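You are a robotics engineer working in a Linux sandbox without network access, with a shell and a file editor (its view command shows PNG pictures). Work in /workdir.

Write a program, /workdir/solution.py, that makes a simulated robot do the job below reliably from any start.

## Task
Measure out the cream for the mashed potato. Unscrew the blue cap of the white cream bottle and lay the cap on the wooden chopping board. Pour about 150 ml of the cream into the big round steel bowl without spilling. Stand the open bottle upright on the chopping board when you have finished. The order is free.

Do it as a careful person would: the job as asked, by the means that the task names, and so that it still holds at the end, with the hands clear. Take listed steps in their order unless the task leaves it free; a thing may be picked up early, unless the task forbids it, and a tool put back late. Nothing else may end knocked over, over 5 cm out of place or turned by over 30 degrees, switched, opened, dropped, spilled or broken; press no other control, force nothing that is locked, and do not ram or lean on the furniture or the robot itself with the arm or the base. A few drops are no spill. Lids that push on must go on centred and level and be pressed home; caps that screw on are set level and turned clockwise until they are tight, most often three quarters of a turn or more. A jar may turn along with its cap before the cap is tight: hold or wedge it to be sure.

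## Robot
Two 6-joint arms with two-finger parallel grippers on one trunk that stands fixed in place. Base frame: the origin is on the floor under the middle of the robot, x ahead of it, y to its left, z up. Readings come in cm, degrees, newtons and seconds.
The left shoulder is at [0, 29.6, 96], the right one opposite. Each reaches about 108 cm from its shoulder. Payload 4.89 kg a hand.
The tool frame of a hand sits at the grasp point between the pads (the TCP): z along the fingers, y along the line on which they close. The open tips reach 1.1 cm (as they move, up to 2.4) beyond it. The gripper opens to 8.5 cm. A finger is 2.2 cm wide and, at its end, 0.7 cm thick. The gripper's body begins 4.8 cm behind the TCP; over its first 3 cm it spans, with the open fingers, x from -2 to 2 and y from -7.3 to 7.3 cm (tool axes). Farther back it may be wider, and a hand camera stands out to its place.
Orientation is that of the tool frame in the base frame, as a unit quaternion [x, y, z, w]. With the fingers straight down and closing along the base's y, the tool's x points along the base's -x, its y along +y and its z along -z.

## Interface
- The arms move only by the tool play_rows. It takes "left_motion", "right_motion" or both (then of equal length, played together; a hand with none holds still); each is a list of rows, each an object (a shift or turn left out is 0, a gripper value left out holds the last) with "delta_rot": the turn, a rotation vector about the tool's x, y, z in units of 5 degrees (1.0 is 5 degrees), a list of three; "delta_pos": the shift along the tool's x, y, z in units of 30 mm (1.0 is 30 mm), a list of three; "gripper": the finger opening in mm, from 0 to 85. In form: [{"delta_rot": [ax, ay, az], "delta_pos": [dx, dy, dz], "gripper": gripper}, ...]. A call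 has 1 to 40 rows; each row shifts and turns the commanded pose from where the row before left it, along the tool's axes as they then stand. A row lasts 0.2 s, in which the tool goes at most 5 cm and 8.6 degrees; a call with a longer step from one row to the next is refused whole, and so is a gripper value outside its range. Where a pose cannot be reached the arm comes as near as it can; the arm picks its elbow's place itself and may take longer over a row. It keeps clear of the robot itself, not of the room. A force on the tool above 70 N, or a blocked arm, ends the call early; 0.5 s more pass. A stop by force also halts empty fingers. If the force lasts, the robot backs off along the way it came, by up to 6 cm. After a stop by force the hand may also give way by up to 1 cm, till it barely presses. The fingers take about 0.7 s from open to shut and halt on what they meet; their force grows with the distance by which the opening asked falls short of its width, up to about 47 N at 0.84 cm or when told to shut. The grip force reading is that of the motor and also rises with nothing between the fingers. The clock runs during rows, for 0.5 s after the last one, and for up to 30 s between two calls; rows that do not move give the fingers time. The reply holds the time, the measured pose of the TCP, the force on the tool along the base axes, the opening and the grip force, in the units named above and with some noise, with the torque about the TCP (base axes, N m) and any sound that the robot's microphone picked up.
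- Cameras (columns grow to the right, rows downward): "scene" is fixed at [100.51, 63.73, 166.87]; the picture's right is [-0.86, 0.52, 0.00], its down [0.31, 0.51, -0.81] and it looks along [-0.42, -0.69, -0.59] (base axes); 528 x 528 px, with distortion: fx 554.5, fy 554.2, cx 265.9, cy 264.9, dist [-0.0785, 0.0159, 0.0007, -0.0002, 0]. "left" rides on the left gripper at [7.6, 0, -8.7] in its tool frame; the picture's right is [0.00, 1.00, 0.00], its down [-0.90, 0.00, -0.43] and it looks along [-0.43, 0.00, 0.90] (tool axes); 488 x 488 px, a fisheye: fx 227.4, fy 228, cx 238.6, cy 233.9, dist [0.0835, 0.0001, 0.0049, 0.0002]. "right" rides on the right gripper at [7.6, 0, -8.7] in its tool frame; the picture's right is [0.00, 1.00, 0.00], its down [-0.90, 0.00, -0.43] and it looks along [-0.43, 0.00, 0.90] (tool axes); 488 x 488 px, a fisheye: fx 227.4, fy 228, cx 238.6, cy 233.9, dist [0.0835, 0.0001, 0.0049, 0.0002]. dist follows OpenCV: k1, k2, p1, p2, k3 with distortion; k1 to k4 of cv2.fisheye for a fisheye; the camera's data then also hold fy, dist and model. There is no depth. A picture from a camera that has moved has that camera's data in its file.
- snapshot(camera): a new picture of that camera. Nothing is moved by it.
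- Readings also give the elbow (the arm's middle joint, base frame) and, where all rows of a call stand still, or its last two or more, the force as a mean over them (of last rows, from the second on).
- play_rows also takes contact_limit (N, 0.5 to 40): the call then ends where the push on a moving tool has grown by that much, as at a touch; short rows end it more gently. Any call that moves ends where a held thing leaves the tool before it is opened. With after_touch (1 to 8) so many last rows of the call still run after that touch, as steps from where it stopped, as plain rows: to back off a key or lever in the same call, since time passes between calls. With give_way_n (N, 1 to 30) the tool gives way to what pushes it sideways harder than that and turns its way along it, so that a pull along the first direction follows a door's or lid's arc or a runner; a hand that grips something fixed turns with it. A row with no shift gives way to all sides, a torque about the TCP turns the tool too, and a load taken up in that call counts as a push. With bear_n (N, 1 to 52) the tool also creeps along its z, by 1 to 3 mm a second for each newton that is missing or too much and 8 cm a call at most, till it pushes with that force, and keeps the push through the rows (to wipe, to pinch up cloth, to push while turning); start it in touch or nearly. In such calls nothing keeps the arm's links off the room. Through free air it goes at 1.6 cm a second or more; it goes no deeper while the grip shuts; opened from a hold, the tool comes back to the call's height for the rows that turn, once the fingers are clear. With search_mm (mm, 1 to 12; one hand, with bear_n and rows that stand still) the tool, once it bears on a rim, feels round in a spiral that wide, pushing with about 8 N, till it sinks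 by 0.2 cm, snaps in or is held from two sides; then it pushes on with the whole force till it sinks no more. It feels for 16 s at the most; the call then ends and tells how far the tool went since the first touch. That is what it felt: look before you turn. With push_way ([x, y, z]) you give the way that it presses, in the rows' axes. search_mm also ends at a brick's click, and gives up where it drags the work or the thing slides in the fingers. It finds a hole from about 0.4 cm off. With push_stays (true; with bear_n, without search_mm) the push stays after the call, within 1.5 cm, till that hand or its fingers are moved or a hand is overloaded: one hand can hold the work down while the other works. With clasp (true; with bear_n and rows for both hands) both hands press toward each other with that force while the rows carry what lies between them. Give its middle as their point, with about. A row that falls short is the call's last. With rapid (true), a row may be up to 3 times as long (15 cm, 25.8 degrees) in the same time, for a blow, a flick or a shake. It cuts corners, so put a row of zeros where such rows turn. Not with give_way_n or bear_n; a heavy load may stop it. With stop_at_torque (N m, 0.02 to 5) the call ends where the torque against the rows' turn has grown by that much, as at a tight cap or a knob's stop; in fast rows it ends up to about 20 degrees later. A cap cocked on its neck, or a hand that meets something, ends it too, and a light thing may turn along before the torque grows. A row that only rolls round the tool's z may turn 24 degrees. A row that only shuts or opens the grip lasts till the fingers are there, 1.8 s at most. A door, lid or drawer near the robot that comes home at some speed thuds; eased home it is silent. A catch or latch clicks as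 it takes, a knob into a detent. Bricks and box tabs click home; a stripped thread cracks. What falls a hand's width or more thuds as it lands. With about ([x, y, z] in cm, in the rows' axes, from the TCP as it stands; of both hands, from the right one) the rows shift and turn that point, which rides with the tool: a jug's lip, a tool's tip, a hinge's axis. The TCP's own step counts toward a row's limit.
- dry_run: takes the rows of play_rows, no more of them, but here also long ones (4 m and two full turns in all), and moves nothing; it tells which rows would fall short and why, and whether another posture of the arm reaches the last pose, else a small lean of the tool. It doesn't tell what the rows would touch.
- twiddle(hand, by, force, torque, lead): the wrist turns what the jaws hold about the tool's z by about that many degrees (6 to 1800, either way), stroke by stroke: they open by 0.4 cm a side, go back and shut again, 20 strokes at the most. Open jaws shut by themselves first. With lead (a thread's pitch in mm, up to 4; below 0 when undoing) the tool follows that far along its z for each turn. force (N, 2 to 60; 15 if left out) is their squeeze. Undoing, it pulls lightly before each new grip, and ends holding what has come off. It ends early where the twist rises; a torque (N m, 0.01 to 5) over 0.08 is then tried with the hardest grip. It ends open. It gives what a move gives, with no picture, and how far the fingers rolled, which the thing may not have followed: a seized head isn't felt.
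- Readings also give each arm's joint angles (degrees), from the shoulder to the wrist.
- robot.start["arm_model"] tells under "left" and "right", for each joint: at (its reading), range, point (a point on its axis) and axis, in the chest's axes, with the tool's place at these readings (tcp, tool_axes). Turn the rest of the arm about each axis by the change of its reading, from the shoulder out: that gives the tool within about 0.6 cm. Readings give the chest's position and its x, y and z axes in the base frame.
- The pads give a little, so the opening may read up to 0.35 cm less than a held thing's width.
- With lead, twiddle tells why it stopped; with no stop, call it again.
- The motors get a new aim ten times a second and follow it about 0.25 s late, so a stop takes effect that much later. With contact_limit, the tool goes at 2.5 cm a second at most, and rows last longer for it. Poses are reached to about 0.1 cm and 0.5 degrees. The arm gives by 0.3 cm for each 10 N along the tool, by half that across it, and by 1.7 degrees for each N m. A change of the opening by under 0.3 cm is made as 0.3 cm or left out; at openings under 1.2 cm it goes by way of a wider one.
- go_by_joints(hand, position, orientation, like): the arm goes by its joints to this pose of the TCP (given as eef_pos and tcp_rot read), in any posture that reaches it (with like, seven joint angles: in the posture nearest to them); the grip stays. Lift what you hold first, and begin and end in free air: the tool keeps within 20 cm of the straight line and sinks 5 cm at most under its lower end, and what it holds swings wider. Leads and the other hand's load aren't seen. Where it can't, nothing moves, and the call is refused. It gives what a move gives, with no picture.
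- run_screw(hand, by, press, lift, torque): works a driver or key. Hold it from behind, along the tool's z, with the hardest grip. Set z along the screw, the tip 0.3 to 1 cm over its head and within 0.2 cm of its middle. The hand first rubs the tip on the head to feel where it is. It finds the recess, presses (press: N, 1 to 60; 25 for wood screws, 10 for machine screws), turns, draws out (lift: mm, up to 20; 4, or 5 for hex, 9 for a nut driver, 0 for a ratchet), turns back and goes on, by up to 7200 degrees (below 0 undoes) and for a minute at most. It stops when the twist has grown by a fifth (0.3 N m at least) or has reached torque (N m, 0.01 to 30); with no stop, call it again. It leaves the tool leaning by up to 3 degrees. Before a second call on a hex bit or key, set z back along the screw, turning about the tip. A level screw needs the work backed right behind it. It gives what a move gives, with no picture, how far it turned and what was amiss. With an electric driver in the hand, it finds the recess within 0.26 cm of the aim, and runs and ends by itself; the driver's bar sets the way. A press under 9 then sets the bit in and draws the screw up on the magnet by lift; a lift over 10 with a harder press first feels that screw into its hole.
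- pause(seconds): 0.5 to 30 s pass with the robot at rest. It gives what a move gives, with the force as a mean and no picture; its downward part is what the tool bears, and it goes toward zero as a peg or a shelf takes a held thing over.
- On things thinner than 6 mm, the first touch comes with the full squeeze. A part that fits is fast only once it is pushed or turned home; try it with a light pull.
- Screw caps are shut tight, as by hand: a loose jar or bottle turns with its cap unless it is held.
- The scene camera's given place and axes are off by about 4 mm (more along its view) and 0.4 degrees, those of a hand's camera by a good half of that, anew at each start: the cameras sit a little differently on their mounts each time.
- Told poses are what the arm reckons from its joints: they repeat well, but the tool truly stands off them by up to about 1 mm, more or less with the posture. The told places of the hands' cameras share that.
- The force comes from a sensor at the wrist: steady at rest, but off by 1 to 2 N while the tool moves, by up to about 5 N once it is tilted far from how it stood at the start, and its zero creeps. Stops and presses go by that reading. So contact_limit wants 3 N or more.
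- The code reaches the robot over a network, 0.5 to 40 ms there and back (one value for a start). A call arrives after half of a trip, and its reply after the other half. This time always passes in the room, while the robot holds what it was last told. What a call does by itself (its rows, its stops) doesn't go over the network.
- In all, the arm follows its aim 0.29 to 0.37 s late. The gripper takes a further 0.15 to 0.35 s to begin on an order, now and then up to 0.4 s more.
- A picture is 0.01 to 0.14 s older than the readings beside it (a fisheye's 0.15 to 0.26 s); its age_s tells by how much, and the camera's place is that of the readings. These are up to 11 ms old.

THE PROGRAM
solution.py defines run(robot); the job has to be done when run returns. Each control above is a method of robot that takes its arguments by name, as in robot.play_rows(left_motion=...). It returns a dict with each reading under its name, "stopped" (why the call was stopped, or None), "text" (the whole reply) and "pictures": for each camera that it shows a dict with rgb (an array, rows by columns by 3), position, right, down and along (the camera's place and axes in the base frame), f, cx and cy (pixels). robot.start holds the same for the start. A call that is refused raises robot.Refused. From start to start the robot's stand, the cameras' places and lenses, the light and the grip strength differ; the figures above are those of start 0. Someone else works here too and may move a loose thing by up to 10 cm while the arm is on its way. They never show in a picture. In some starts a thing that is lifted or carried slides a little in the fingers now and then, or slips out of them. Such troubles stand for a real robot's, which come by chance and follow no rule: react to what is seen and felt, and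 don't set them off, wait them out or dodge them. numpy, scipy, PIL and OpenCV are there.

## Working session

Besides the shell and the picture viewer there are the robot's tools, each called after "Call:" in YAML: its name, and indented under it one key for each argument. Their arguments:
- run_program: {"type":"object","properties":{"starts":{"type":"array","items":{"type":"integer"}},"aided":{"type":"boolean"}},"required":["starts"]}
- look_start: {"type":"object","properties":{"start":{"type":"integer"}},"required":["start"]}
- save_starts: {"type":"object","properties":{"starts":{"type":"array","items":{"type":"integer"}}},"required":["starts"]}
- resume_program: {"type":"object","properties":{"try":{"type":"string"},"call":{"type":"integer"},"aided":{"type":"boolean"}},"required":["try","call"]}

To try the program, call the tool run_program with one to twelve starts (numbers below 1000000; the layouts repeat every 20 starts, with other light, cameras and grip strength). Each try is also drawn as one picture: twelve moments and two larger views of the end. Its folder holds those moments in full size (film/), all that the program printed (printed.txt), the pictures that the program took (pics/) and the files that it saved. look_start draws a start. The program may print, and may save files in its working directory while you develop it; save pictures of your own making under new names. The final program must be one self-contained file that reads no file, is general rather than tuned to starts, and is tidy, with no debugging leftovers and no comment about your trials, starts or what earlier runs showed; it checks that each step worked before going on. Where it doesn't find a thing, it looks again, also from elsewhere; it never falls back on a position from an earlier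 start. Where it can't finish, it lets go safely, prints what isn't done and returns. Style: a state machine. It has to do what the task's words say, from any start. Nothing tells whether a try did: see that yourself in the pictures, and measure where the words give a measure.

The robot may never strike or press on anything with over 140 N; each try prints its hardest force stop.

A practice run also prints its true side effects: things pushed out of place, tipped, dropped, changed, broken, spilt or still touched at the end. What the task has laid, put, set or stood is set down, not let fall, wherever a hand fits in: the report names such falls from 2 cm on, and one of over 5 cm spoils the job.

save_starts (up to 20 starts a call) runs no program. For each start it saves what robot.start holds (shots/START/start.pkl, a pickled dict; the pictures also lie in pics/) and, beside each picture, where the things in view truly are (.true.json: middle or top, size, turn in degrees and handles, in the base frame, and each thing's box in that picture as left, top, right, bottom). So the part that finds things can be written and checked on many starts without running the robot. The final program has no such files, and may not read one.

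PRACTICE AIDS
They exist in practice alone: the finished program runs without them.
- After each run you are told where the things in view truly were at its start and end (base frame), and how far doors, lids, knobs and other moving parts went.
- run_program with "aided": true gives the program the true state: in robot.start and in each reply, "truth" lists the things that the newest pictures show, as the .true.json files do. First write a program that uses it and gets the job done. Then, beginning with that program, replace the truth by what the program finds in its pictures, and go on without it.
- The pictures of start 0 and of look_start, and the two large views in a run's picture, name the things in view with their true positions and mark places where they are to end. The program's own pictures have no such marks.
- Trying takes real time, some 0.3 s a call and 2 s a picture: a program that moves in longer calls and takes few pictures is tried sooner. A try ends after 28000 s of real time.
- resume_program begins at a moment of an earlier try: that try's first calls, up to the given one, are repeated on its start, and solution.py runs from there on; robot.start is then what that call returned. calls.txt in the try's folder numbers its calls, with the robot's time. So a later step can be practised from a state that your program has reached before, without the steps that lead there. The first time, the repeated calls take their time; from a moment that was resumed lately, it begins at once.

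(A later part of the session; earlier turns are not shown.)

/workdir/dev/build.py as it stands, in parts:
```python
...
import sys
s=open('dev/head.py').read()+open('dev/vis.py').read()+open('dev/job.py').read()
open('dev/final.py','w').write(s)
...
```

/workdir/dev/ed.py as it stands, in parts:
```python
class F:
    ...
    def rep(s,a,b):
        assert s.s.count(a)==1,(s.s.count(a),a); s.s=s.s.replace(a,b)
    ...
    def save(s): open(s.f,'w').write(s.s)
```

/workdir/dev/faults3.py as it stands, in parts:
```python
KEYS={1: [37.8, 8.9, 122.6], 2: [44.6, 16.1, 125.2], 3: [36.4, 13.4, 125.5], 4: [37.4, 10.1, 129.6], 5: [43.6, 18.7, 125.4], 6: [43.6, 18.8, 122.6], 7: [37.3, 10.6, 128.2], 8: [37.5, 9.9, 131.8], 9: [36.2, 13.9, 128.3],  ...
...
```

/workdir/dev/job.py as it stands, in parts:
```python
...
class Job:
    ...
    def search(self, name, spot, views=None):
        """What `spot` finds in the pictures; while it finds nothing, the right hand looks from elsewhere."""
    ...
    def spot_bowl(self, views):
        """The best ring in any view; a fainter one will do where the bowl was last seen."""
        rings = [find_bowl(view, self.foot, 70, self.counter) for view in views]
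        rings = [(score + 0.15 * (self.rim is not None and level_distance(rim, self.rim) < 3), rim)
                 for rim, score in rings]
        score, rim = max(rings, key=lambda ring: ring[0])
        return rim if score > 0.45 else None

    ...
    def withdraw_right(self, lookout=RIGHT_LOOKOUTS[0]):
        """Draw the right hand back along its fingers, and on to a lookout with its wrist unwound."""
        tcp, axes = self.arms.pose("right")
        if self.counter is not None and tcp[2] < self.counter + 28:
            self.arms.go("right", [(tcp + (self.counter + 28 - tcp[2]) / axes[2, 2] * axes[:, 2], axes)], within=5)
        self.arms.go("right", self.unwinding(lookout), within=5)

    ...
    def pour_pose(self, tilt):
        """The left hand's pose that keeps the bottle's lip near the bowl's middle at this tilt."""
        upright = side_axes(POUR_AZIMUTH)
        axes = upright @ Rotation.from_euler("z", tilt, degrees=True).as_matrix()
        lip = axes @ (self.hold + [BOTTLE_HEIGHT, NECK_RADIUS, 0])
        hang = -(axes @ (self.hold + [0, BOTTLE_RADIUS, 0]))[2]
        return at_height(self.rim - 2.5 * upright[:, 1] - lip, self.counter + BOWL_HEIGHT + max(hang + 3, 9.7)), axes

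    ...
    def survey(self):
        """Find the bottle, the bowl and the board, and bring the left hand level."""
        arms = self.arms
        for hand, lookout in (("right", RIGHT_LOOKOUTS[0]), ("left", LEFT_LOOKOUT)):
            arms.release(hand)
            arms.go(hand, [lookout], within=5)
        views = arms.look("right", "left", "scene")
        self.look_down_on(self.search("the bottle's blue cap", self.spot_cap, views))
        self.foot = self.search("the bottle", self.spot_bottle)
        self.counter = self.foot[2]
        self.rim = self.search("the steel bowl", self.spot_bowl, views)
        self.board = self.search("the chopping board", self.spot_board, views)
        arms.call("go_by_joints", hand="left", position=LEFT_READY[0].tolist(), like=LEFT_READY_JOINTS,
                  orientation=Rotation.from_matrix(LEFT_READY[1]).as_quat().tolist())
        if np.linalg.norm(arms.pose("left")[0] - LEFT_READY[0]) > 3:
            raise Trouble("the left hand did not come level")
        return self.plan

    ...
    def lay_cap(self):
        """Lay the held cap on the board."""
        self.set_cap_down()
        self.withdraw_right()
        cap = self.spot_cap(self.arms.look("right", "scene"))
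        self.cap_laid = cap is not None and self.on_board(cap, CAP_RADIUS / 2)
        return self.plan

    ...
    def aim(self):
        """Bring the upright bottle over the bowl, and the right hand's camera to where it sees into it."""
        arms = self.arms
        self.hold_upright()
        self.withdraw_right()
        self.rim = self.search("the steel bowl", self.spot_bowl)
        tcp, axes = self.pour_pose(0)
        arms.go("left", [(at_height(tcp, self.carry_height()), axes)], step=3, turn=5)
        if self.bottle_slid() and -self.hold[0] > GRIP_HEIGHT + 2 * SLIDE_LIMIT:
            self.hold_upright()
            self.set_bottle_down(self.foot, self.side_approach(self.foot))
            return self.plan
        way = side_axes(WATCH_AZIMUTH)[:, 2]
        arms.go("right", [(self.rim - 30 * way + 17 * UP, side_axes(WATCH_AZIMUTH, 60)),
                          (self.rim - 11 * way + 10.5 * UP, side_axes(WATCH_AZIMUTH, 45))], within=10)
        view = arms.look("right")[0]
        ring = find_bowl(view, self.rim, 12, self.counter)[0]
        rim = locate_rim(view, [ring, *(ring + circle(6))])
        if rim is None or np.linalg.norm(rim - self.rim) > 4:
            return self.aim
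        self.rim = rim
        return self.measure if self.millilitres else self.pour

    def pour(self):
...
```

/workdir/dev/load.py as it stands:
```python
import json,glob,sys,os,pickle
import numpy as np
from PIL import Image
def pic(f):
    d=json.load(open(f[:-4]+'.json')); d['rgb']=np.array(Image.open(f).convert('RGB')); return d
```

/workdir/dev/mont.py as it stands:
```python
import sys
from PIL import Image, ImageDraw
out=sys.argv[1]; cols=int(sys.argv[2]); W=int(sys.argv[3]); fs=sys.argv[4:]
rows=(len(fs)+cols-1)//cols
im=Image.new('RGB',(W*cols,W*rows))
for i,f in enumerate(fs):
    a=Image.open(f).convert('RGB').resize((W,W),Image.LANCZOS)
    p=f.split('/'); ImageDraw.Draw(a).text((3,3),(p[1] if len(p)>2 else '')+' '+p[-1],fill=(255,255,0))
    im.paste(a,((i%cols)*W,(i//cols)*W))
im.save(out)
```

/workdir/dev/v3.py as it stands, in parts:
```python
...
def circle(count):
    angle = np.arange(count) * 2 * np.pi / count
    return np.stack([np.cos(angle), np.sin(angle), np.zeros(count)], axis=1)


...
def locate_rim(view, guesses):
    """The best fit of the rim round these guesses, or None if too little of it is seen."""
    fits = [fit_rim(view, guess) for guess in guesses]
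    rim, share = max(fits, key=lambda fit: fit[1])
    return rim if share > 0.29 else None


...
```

View /workdir/runs/018_start56/film.png

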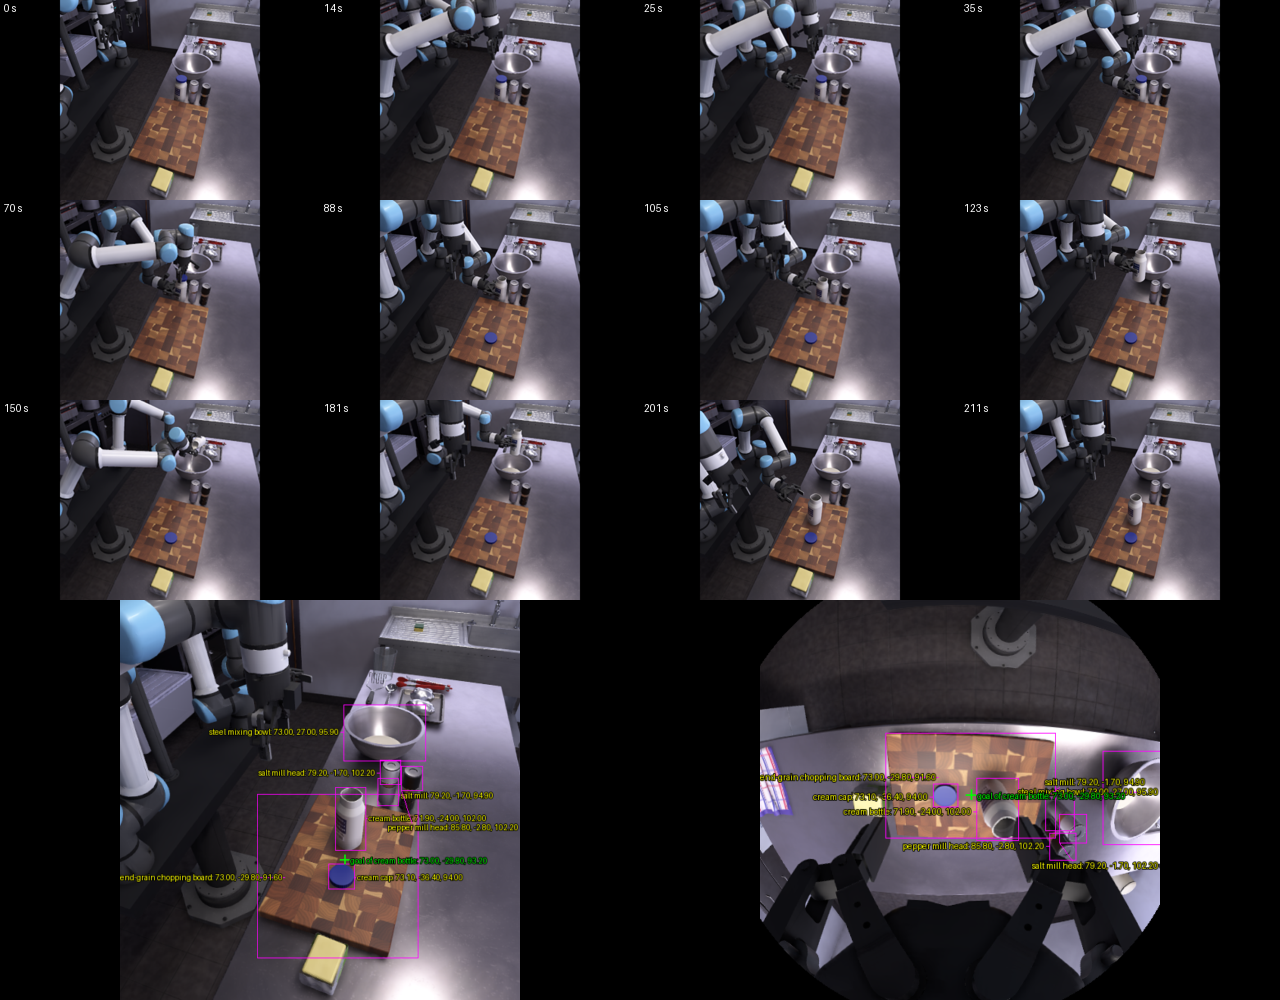

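```bash
cd /workdir && P=runs/018_start56/pics && python dev/mont.py view/a.png 4 400 $P/067_left.png $P/070_left.png $P/077_right.png $P/081_left.png $P/086_left.png $P/090_left.png $P/091_left.png $P/097_left.png; cat dev/crop.py; python dev/crop.py view/b.png 5 320 270,160,390,280 $P/044_scene.png $P/065_scene.png $P/078_scene.png $P/108_scene.png $P/204_scene.png
cat > /tmp/t.py <<'E'
import sys,glob; sys.path.insert(0,'dev')
from load import *
g={}; exec(open('dev/final.py').read(), g)
for f in sorted(glob.glob('runs/018_start56/pics/*.png')):
    n=int(f.split('/')[-1][:3])
    v=g['View'](pic(f))
    if 60<n<110 and 'left' in f:
        print(f[-14:],v.position.round(1), g['fit_bottle'](v,np.array([70.8,-3.5,90]),np.eye(3),(2.5,2.5,0.5)))
    if 'left' not in f and (n<112 or n>175):
        print(f[-14:],[m.round(1)[:2] for m in g['find_mills'](v,np.array([70.8,-3.5,90]),90)])
E
python /tmp/t.py
```

```text
import sys
from PIL import Image, ImageDraw
out=sys.argv[1]; cols=int(sys.argv[2]); W=int(sys.argv[3]); box=tuple(map(int,sys.argv[4].split(','))); fs=sys.argv[5:]
H=int(W*(box[3]-box[1])/(box[2]-box[0]))
rows=(len(fs)+cols-1)//cols
im=Image.new('RGB',(W*cols,H*rows))
for i,f in enumerate(fs):
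    a=Image.open(f).convert('RGB').crop(box).resize((W,H),Image.BICUBIC)
    ImageDraw.Draw(a).text((3,3),f.split('/')[1]+' '+f.split('/')[-1],fill=(255,255,0))
    im.paste(a,((i%cols)*W,(i//cols)*H))
im.save(out)
/000_right.png []
/000_scene.png [array([78.6,  0.1]), array([86. , -0.7]), array([86. , -6.9])]
/004_right.png [array([81.2, -7.1])]
/006_scene.png [array([78.6,  0.1]), array([86. , -0.7]), array([86. , -6.9])]
/009_right.png [array([85.6, -3.1]), array([78.4, -2.3])]
/010_scene.png [array([78.6,  0.1]), array([86. , -0.7]), array([86. , -6.9])]
/015_right.png [array([85.6, -3.1]), array([78.4, -2.3])]
/016_scene.png [array([78.6,  0.1]), array([86. , -0.7]), array([86. , -6.9])]
/019_right.png [array([85.6, -3.1]), array([78.4, -2.3])]
/021_scene.png [array([78.6,  0.1]), array([86. , -0.7]), array([86. , -6.9])]
/025_right.png [array([85.6, -3.1]), array([78.4, -2.3])]
/027_scene.png [array([78.6,  0.1]), array([86. , -0.7]), array([86. , -6.9])]
/030_right.png [array([85.6, -3.1]), array([78.4, -2.3])]
/032_scene.png [array([78.6,  0.1]), array([86. , -0.7]), array([86. , -6.9])]
/035_right.png [array([85.6, -3.1]), array([78.4, -2.3])]
/037_scene.png [array([78.6,  0.1]), array([86. , -0.7]), array([86. , -6.9])]
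/043_right.png [array([85.6, -3.1]), array([78.4, -2.3])]
/044_scene.png [array([78.6,  0.1]), array([86. , -0.7]), array([86. , -6.9])]
/047_right.png [array([85.8, -3.1]), array([78.4, -2.3])]
/064_right.png []
/065_scene.png [array([78.6,  0.1]), array([86. , -0.7]), array([70.4,  2.3]), array([86. , -6.9])]
s/067_left.png [ 62.5  -1.1 105.2] (array([71.575, -3.35 , 90.   ]), 0.8542178589096414)
s/070_left.png [ 62.5  -1.1 107.8] (array([73.375, -3.9  , 89.875]), 0.7964490721583655)
/077_right.png []
/078_scene.png [array([79.4,  0.3]), array([71.4,  1.7]), array([86. , -0.7]), array([86. , -6.9])]
s/081_left.png [ 50.5   3.9 105.2] (array([71.625, -3.825, 89.75 ]), 0.8755835946609917)
s/082_left.png [ 50.5   3.9 105.2] (array([71.925, -3.9  , 89.825]), 0.8788444249888467)
s/086_left.png [ 58.3   0.7 105. ] (array([72.9  , -4.425, 90.   ]), 0.8954272817322121)
s/087_left.png [ 58.3   0.7 105. ] (array([72.9  , -4.425, 90.   ]), 0.8973192037931484)
s/090_left.png [ 64.4  -1.4 105.1] (array([72.   , -4.1  , 89.775]), 0.7507707906225219)
s/091_left.png [ 64.4  -1.4 105.1] (array([72.   , -4.1  , 89.775]), 0.7539935833857122)
s/097_left.png [ 63.4  -1.1 105. ] (array([72.5  , -4.275, 90.075]), 0.8241134076550227)
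s/101_left.png [ 63.3  -1.1 107.5] (array([73.3 , -5.25, 90.1 ]), 0.5186453588169719)
s/104_left.png [ 6.060e+01 -1.000e-01  1.216e+02] (array([71.575, -2.75 , 90.725]), 0.2646576711189281)
/107_right.png []
/108_scene.png [array([79.4,  0.3]), array([86. , -0.7]), array([86. , -6.9])]
/178_right.png []
/179_scene.png [array([79.4,  0.3]), array([86. , -0.7]), array([86. , -6.7])]
/191_right.png [array([ 79.8, -17.9])]
/192_scene.png [array([79.4,  0.3]), array([ 71. , -16.3]), array([86. , -0.7]), array([86. , -6.9])]
/199_right.png [array([ 76. , -22.7])]
/200_scene.png [array([79.4,  0.3]), array([ 71. , -16.3]), array([86. , -0.7]), array([86. , -6.9])]
/203_right.png [array([ 76. , -22.7])]
/204_scene.png [array([79.4,  0.3]), array([ 71. , -16.3]), array([86. , -0.7]), array([86. , -6.9])]
```

View /workdir/view/a.png

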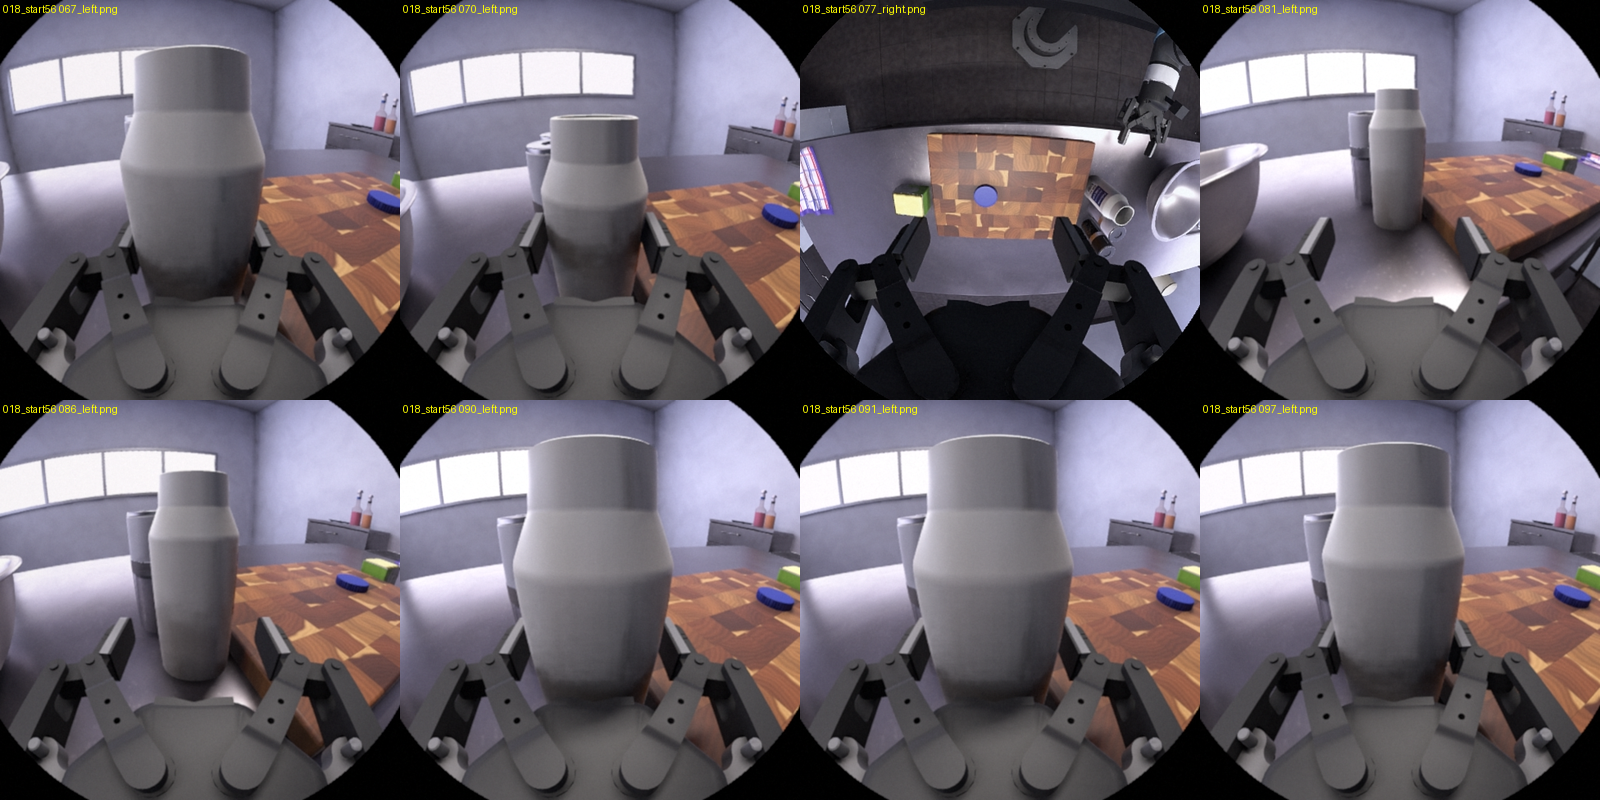

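View /workdir/view/b.png

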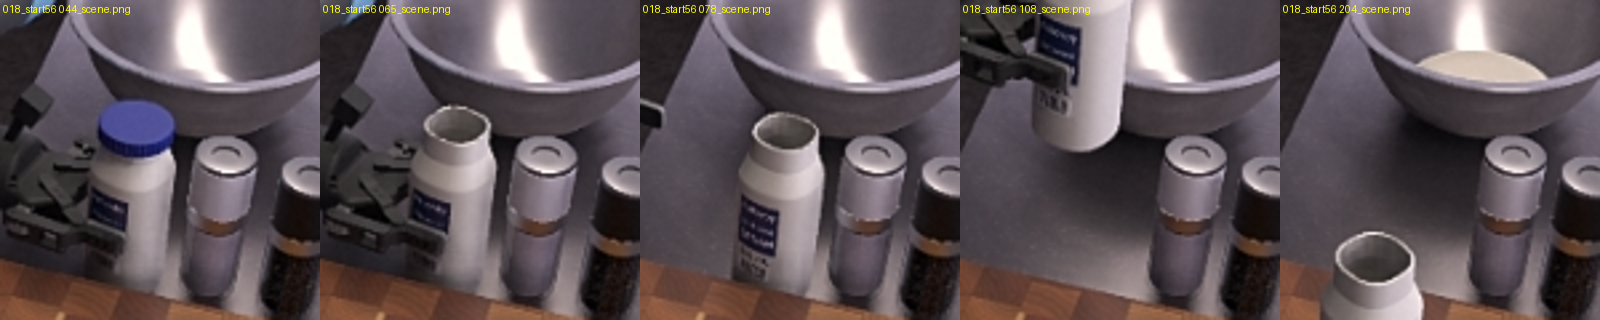

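```bash
cd /workdir && cat > /tmp/t.py <<'E'
import sys,glob,pickle; sys.path.insert(0,'dev')
from load import *
from multiprocessing import Pool
g={}; exec(open('dev/final.py').read(), g)
def one(d):
    out=[]
    fs=sorted(glob.glob(d+'/pics/*.png'))
    # truth by layout: from watch-post fit
    ring=[]
    for f in fs:
        n=int(f.split('/')[-1][:3])
        if 8<=n<=18 and 'left' not in f:
            v=g['View'](pic(f)); r,s=g['find_bowl'](v,np.array([65.8,-6,90]),70,90)
            out.append((f.split('_')[-1][:5],r[:2].round(1),round(s,2), v.position.round(0)))
    return d,out[-2:]
if __name__=='__main__':
    for d,o in Pool(8).map(one,sorted(glob.glob('runs/01[268]_*'))): print(d,*[f'{c} {r} {s}' for c,r,s,p in o], o[-1][3])
E
python /tmp/t.py; nproc
```

```text
runs/012_start30 right [72.6 26. ] 0.72 scene [73.5 26.3] 0.9 [ 98.  59. 182.]
runs/012_start31 right [68.1 26.3] 0.73 scene [68.1 26.6] 0.93 [ 81.  54. 192.]
runs/012_start32 right [68.1 20.3] 0.74 scene [67.2 21.8] 0.89 [ 76.  58. 184.]
runs/012_start33 right [63.3 26.9] 0.74 scene [63.9 26.9] 0.9 [109.  60. 167.]
runs/012_start34 right [73.2 25.7] 0.74 scene [72.6 26.6] 0.76 [100. -84. 161.]
runs/012_start35 right [68.1 26.6] 0.78 scene [67.2 27.2] 0.84 [106. -55. 185.]
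runs/012_start36 right [72.9 25.4] 0.71 scene [71.7 23.6] 0.61 [ 75. -73. 184.]
runs/012_start37 right [67.5 25.7] 0.7 scene [68.4 26.9] 0.72 [ 68. -89. 164.]
runs/012_start38 right [68.1 26.3] 0.74 scene [67.8 26.6] 0.92 [101.  45. 189.]
runs/012_start39 right [67.5 25.1] 0.72 scene [67.5 26. ] 0.73 [ 77. -76. 179.]
runs/012_start40 right [67.8 20.9] 0.77 scene [67.8 22.1] 0.74 [ 102. -114.  185.]
runs/012_start41 right [63.  25.4] 0.7 scene [64.5 26.6] 0.9 [ 87.  85. 208.]
runs/016_start42 right [73.2 25.4] 0.72 scene [72.3 27.2] 0.83 [ 88. -56. 196.]
runs/016_start43 right [68.1 26. ] 0.7 scene [68.1 27.5] 0.95 [ 88.  48. 193.]
runs/016_start44 right [68.1 20.9] 0.73 scene [67.8 22.1] 0.94 [ 79.  52. 188.]
runs/016_start45 right [62.7 25.4] 0.72 scene [63.6 26.9] 0.89 [100.  57. 177.]
runs/016_start46 right [72.9 25.7] 0.75 scene [72.9 27.2] 0.71 [ 63. -82. 176.]
runs/016_start47 right [67.8 27.2] 0.77 scene [67.8 26.9] 0.91 [ 87.  63. 181.]
runs/016_start48 right [68.1 21.5] 0.74 scene [67.2 20.3] 0.85 [ 93. -70. 184.]
runs/016_start49 right [63. 26.] 0.73 scene [63.  27.2] 0.88 [ 59.  64. 184.]
runs/016_start50 right [73.2 26. ] 0.74 scene [72.6 26.6] 0.87 [ 61.  57. 193.]
runs/016_start51 right [68.1 26.3] 0.66 scene [69.  27.2] 0.92 [119.  55. 166.]
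runs/016_start52 right [68.1 21.5] 0.73 scene [68.1 21.5] 0.66 [ 74. -86. 174.]
runs/016_start53 right [63.3 26. ] 0.74 scene [63.9 26.3] 0.85 [130. -47. 163.]
runs/018_start54 right [72.6 26. ] 0.74 scene [73.2 29.9] 0.74 [ 57. -93. 161.]
runs/018_start55 right [68.1 26.6] 0.77 scene [66.  26.9] 0.75 [ 98. -82. 162.]
runs/018_start56 right [72.6 25.4] 0.73 scene [73.2 28.4] 0.7 [ 83. -86. 168.]
runs/018_start57 right [67.8 26. ] 0.71 scene [67.2 26.3] 0.75 [ 99. -81. 162.]
runs/018_start58 right [67.8 26.3] 0.69 scene [67.8 25.1] 0.74 [ 81. -65. 189.]
runs/018_start59 right [68.1 26. ] 0.68 scene [69.6 26. ] 0.83 [ 88. -64. 187.]
runs/018_start60 right [67.8 21.8] 0.73 scene [68.4 23. ] 0.8 [ 87. -75. 182.]
runs/018_start61 right [63. 26.] 0.72 scene [63.3 25.4] 0.74 [ 85. -78. 172.]
runs/018_start62 right [73.2 26. ] 0.7 scene [72.6 27.5] 0.87 [ 70.  54. 195.]
runs/018_start63 right [68.1 26.9] 0.77 scene [68.1 26.6] 0.9 [101.  65. 172.]
runs/018_start64 right [67.8 20.9] 0.75 scene [67.5 21.2] 0.85 [ 99. -67. 184.]
runs/018_start65 right [63.3 26. ] 0.69 scene [63.  26.6] 0.83 [ 97. -66. 179.]
2
```

```bash
cd /workdir && cat dev/ed.py && cp dev/job.py dev/job_v3.py && cat > /tmp/e.py <<'E'
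import sys; sys.path.insert(0,'dev')
from ed import F
f=F('dev/job.py')
f.rep('''        self.withdraw_right()
        self.rim = self.search("the steel bowl", self.spot_bowl)
        tcp, axes = self.pour_pose(0)
''','''        self.withdraw_right()
        tcp, axes = self.pour_pose(0)
''')
f.rep('''        rim = locate_rim(view, [ring, *(ring + circle(6))])
        if rim is None or np.linalg.norm(rim - self.rim) > 4:
            return self.aim
        self.rim = rim
        return self.measure if self.millilitres else self.pour
''','''        aimed, rim = self.rim, locate_rim(view, [ring, *(ring + circle(6))])
        self.rim = self.search("the steel bowl", self.spot_bowl, [view]) if rim is None else rim
        if rim is None or np.linalg.norm(rim - aimed) > 4:
            return self.aim
        return self.measure if self.millilitres else self.pour
''')
f.rep('''        self.rim = self.search("the steel bowl", self.spot_bowl, views)
        if self.capped:         # an open bottle's mouth looks like a mill's top
''','''        rim = self.spot_bowl(views)
        if rim is not None:     # the left arm may hide it
            self.rim = rim
        if self.capped:         # an open bottle's mouth looks like a mill's top
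''')
f.save()
E
python /tmp/e.py && python dev/build.py && diff dev/v3.py solution.py; cat dev/hooks.py | head -80; cat dev/build.py
```

```text
class F:
    def __init__(s,f): s.f=f; s.s=open(f).read()
    def rep(s,a,b):
        assert s.s.count(a)==1,(s.s.count(a),a); s.s=s.s.replace(a,b)
    def between(s,a,b,new):
        i=s.s.index(a); j=s.s.index(b,i); s.s=s.s[:i]+new+s.s[j:]
    def save(s): open(s.f,'w').write(s.s)
858c858,860
<         self.rim = self.search("the steel bowl", self.spot_bowl, views)
---
>         rim = self.spot_bowl(views)
>         if rim is not None:     # the left arm may hide it
>             self.rim = rim
968d969
<         self.rim = self.search("the steel bowl", self.spot_bowl)
980,981c981,983
<         rim = locate_rim(view, [ring, *(ring + circle(6))])
<         if rim is None or np.linalg.norm(rim - self.rim) > 4:
---
>         aimed, rim = self.rim, locate_rim(view, [ring, *(ring + circle(6))])
>         self.rim = self.search("the steel bowl", self.spot_bowl, [view]) if rim is None else rim
>         if rim is None or np.linalg.norm(rim - aimed) > 4:
983d984
<         self.rim = rim


# ======== dev hooks
import pickle, time, traceback
np.set_printoptions(precision=2, suppress=True, linewidth=200)
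LOG = []; TXT = open('trace.txt', 'w'); TRUTH = {}; SHORT = []
def note(*a):
    print(*a, file=TXT); TXT.flush()
class Spy:
    def __init__(s, r):
        s.r = r; s.start = r.start; s.Refused = r.Refused; s.n = 0; s.t = 0; s.eat(r.start)
    def eat(s, rep):
        for t in rep.get('truth') or []:
            p = np.array(t.get('centre', t.get('top'))); n = t['name']
            if n in TRUTH and np.linalg.norm(TRUTH[n][0] - p) > 0.25 and 'foil' not in n: note('      TRUE', n, TRUTH[n][0], '->', p, 'tilt', t.get('tilt'))
            TRUTH[n] = (p, t)
    def __getattr__(s, name):
        def f(**k):
            rep = getattr(s.r, name)(**k); s.n += 1; s.t = rep.get('time', s.t)
            LOG.append((name, k, {kk: (v if kk != 'pictures' else {c: {a: b for a, b in p.items() if a != 'rgb'} for c, p in v.items()}) for kk, v in rep.items()}))
            h = k.get('hand') or ('left' if 'left_motion' in k else 'right' if 'right_motion' in k else None)
            if name == 'dry_run': note(f'  {s.n} dry_run', rep['text'][:200])
            elif h: note(f'  {s.n} {s.t} {name} {h}', rep[h + '_eef_pos'], 'w', rep[h + '_width'], rep[h + '_finger_force'], 'F', rep[h + '_contact_force'], rep['stopped'] or '')
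            else: note(f'  {s.n} {s.t} {name}', *k.values())
            s.eat(rep)
            return rep
        return f
def traced(fn, name, fmt=lambda r: r):
    def g(*a, **k):
        t = time.process_time(); r = fn(*a, **k); note('    >', name, fmt(r), f'({time.process_time() - t:.2f}s)'); return r
    return g
for _n in ('locate_cap', 'fit_bottle', 'find_bowl', 'locate_rim', 'find_mills', 'find_board', 'fit_pool', 'mount_error', 'cap_share'):
    globals()[_n] = traced(globals()[_n], _n)
class DevJob(Job):
    weights = []
    def gauge(s, *a):
        v = Job.gauge(s, *a); note('    GAUGE', s.robot.n, s.robot.t, round(s.tilt, 1), v); return v
    def weigh(s):
        a = s.arms; out = []
        for i in range(3):
            tcp, axes = a.pose('left')
            a.move('left', [(tcp + 0.55 * UP, axes)], step=0.5); a.pause(0.5); a.pause(1.0); f1 = a.reading['left_mean force'][2]
            a.release('left'); a.pause(1.0); f2 = a.reading['left_mean force'][2]; out.append(round(f2 - f1, 2))
            a.move('left', [(tcp + 0.1 * UP, axes)], step=0.8); a.grasp('left')
        s.weights.append(out); note('WEIGH', out)
    def aim(s):
        if WEIGH and not s.weights:
            a = s.arms; top, axes = a.pose('left'); goal = s.foot - axes @ s.hold
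            a.go('left', [(goal + 2 * UP, axes)], step=3); a.touch_down('left', goal[2]); s.weigh()
            s.lifted = False
            return s.plan
        return Job.aim(s)
    def stand_bottle(s):
        if WEIGH and s.poured:
            td = s.arms.touch_down
            def both(h, e): td(h, e); s.weigh()
            s.arms.touch_down = both
            try: return Job.stand_bottle(s)
            finally: del s.arms.touch_down
        return Job.stand_bottle(s)
def _state(name):
    fn = getattr(DevJob, name)
    def g(s):
        note('STATE', name, s.robot.n, s.robot.t, time.strftime('%H:%M:%S')); SHORT.append(name); return fn(s)
    g.__name__ = name; setattr(DevJob, name, g)
for _n in 'survey take_bottle unscrew lay_cap lift_bottle recover_bottle aim pour top_up measure stand_bottle check_bottle check_cap fetch_cap'.split(): _state(_n)
def run(robot):
    global TARGET
    spy = Spy(robot)
    if SPREAD: TARGET = SPREAD[int(round(robot.start['left_eef_pos'][0] * 100)) % len(SPREAD)]
    job = DevJob(spy)
    try: job.run()
    except Exception: print(traceback.format_exc()[-700:]); note(traceback.format_exc())
    print(' '.join(w[:6] for w in SHORT), '| t', spy.t, 'target', TARGET, 'tilt', round(job.brim, 1), 'weights', job.weights)
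    note('END', job.millilitres, job.weights)
    pickle.dump(LOG, open('log.pkl', 'wb'))
"""build.py [dev WEIGH SPREAD [extra.py]] : writes solution.py"""
import sys
s=open('dev/head.py').read()+open('dev/vis.py').read()+open('dev/job.py').read()
open('dev/final.py','w').write(s)
if len(sys.argv)>1:
    s+=f"\n\nWEIGH={sys.argv[2]}; SPREAD={sys.argv[3]}\n"+open('dev/hooks.py').read()
    for f in sys.argv[4:]: s+="\n"+open(f).read()
open('solution.py','w').write(s)
compile(s,'solution.py','exec')
```

```bash
cd /workdir && cat dev/faults.py; echo ------; cat dev/faults3.py
```

```text
KEYS={1: [37.8, 8.9, 122.6], 2: [44.6, 16.1, 125.2], 3: [36.4, 13.4, 125.5], 4: [37.4, 10.1, 129.6], 5: [43.6, 18.7, 125.4], 6: [43.6, 18.8, 122.6], 7: [37.3, 10.6, 128.2], 8: [37.5, 9.9, 131.8], 9: [36.2, 13.9, 128.3], 10: [45.4, 13.9, 122.6], 11: [43.5, 18.9, 126.1], 12: [45.3, 14.2, 122.6]}
_Base = DevJob
class DevJob(_Base):
    def __init__(s, robot):
        _Base.__init__(s, robot)
        p = np.array(robot.start['left_eef_pos']); s.case = min(KEYS, key=lambda k: np.linalg.norm(p - KEYS[k])); s.done = False
        print('CASE', s.case)
        a = s.arms
        if s.case == 8:
            r = a.reaches
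            def once(h, p):
                if h == 'right' and not s.done: s.done = True; return False
                return r(h, p)
            a.reaches = once
        if s.case == 12:
            c = a.call
            def call(name, **k):
                if name == 'twiddle' and getattr(s, 'n', 0) < 2: s.n = getattr(s, 'n', 0) + 1; k['by'] = -40
                return c(name, **k)
            a.call = call
    def unscrew(s):
        shift = {1: (-10, 0), 2: (0, 9), 3: (-7, 7), 4: (3, 8.5)}.get(s.case)
        if shift and not s.done:
            s.done = True; a = s.arms; old = s.foot.copy()
            s.withdraw_right(); tcp, axes = a.pose('left')
            new = old + [*shift, 0]
            a.go('left', [(tcp + 1.5 * UP, axes)], step=2)
            if s.case in (2, 4): axes = side_axes(5)
            s.set_bottle_down(new, axes); s.clear_left()
            a.go('left', [LEFT_READY], within=5)
            note('MOVED', s.foot); s.foot = old
            return s.take_bottle
        return _Base.unscrew(s)
    def set_cap_down(s):
        a = s.arms
        if s.case in (5, 6, 9) and not s.done:
            s.done = True; tcp, axes = a.pose('right')
            if s.case == 5:
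                a.go('right', [(tcp + [0, -12, 0], down_axes(120)), (tcp + [-9, -14, 4], down_axes(60)), (at_height(tcp + [-19, -14, 0], 95.5), down_axes(30))], within=5)
            if s.case == 6: a.go('right', [(tcp + [0, -5.5, 0], axes)])
            if s.case == 9: a.go('right', [(tcp + [7, -9, 0], down_axes(120)), (at_height(tcp + [22, -14, 0], 104), down_axes(60)), (at_height(tcp + [22, -14, 0], 95), down_axes(60))], within=8)
            a.call('play_rows', right_motion=[{'gripper': 75}]); a.call('play_rows', right_motion=[{'gripper': 0}])
            a.go('right', [(a.pose('right')[0] + UP, a.pose('right')[1])])
        if s.case == 11 and not s.done:
            s.done = True; raise Trouble('injected')
        return _Base.set_cap_down(s)
    def gauge(s, *a):
        v = _Base.gauge(s, *a)
        if s.case == 7 and v and v > 50: raise Trouble('injected')
        if s.case == 10 and v and v > 50 and not s.done: s.done = True; return None
        return v
------
KEYS={1: [37.8, 8.9, 122.6], 2: [44.6, 16.1, 125.2], 3: [36.4, 13.4, 125.5], 4: [37.4, 10.1, 129.6], 5: [43.6, 18.7, 125.4], 6: [43.6, 18.8, 122.6], 7: [37.3, 10.6, 128.2], 8: [37.5, 9.9, 131.8], 9: [36.2, 13.9, 128.3], 10: [45.4, 13.9, 122.6], 11: [43.5, 18.9, 126.1], 12: [45.3, 14.2, 122.6]}
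_Base = DevJob
class DevJob(_Base):
    """cases 1-4, 6, 7: the bottle is gripped anew by its neck and a slip is signalled at various places"""
    def __init__(s, robot):
        _Base.__init__(s, robot)
        p = np.array(robot.start['left_eef_pos']); s.case = min(KEYS, key=lambda k: np.linalg.norm(p - KEYS[k])); s.done = False
        if np.linalg.norm(p - KEYS[s.case]) > 0.15: s.case = 0
        print('CASE', s.case)
    def lift_bottle(s):
        a = s.arms
        if s.case in (1, 2, 3, 4) and not s.done:
            s.done = True; s.withdraw_right(); tcp, axes = a.pose('left')
            a.release('left'); a.go('left', [(tcp + 8.7 * UP, axes)], step=2); a.grasp('left'); s.lifted = True
            if s.case == 2: a.go('left', [(tcp + 13 * UP - 2 * axes[:, 2], axes)], step=2)
            if s.case == 3: a.go('left', [(tcp + 16.6 * UP, axes), (tcp + 16.6 * UP + [-3, 7, 0], axes)], step=2)
            if s.case == 4: a.go('left', [(tcp + 16.6 * UP - 3 * axes[:, 2], axes), (tcp + 16.6 * UP + [-3, -14, 0], axes)], step=2)
            raise Slip('left')
        return _Base.lift_bottle(s)
    def gauge(s, *a):
        v = _Base.gauge(s, *a)
        if s.case == 7 and v and v > 70 and not s.done: s.done = True; raise Slip('left')
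        return v
    def aim(s):
        if s.case in (1, 2, 3, 4):
            s.poured = True; s.millilitres = 150
            return s.plan
        return _Base.aim(s)
```

```bash
cd /workdir && head -1 dev/faults3.py > dev/faults4.py && cat >> dev/faults4.py <<'E'
_Base = DevJob
class DevJob(_Base):
    """cases 1-8: the believed bowl is 10 cm off at the first aim; 9-11: the watch post sees no rim / no bowl at first"""
    def __init__(s, robot):
        _Base.__init__(s, robot)
        p = np.array(robot.start['left_eef_pos']); s.case = min(KEYS, key=lambda k: np.linalg.norm(p - KEYS[k])); s.done = False
        if np.linalg.norm(p - KEYS[s.case]) > 0.15: s.case = 0
        s.blind = 0
        print('CASE', s.case)
    def spot_bowl(s, views):
        r = _Base.spot_bowl(s, views)
        if s.blind: s.blind -= 1; return None
        return r
    def aim(s):
        global locate_rim
        if not s.done:
            s.done = True
            if 1 <= s.case <= 8: s.rim = s.rim + 10 * circle(8)[s.case - 1]
            if s.case in (9, 10, 11):
                old = locate_rim
                def once(*a):
                    global locate_rim
                    locate_rim = old
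                locate_rim = once; s.blind = s.case - 9
        return _Base.aim(s)
E
python dev/build.py dev 0 "[]" dev/faults4.py
```

```text
(no output)
```

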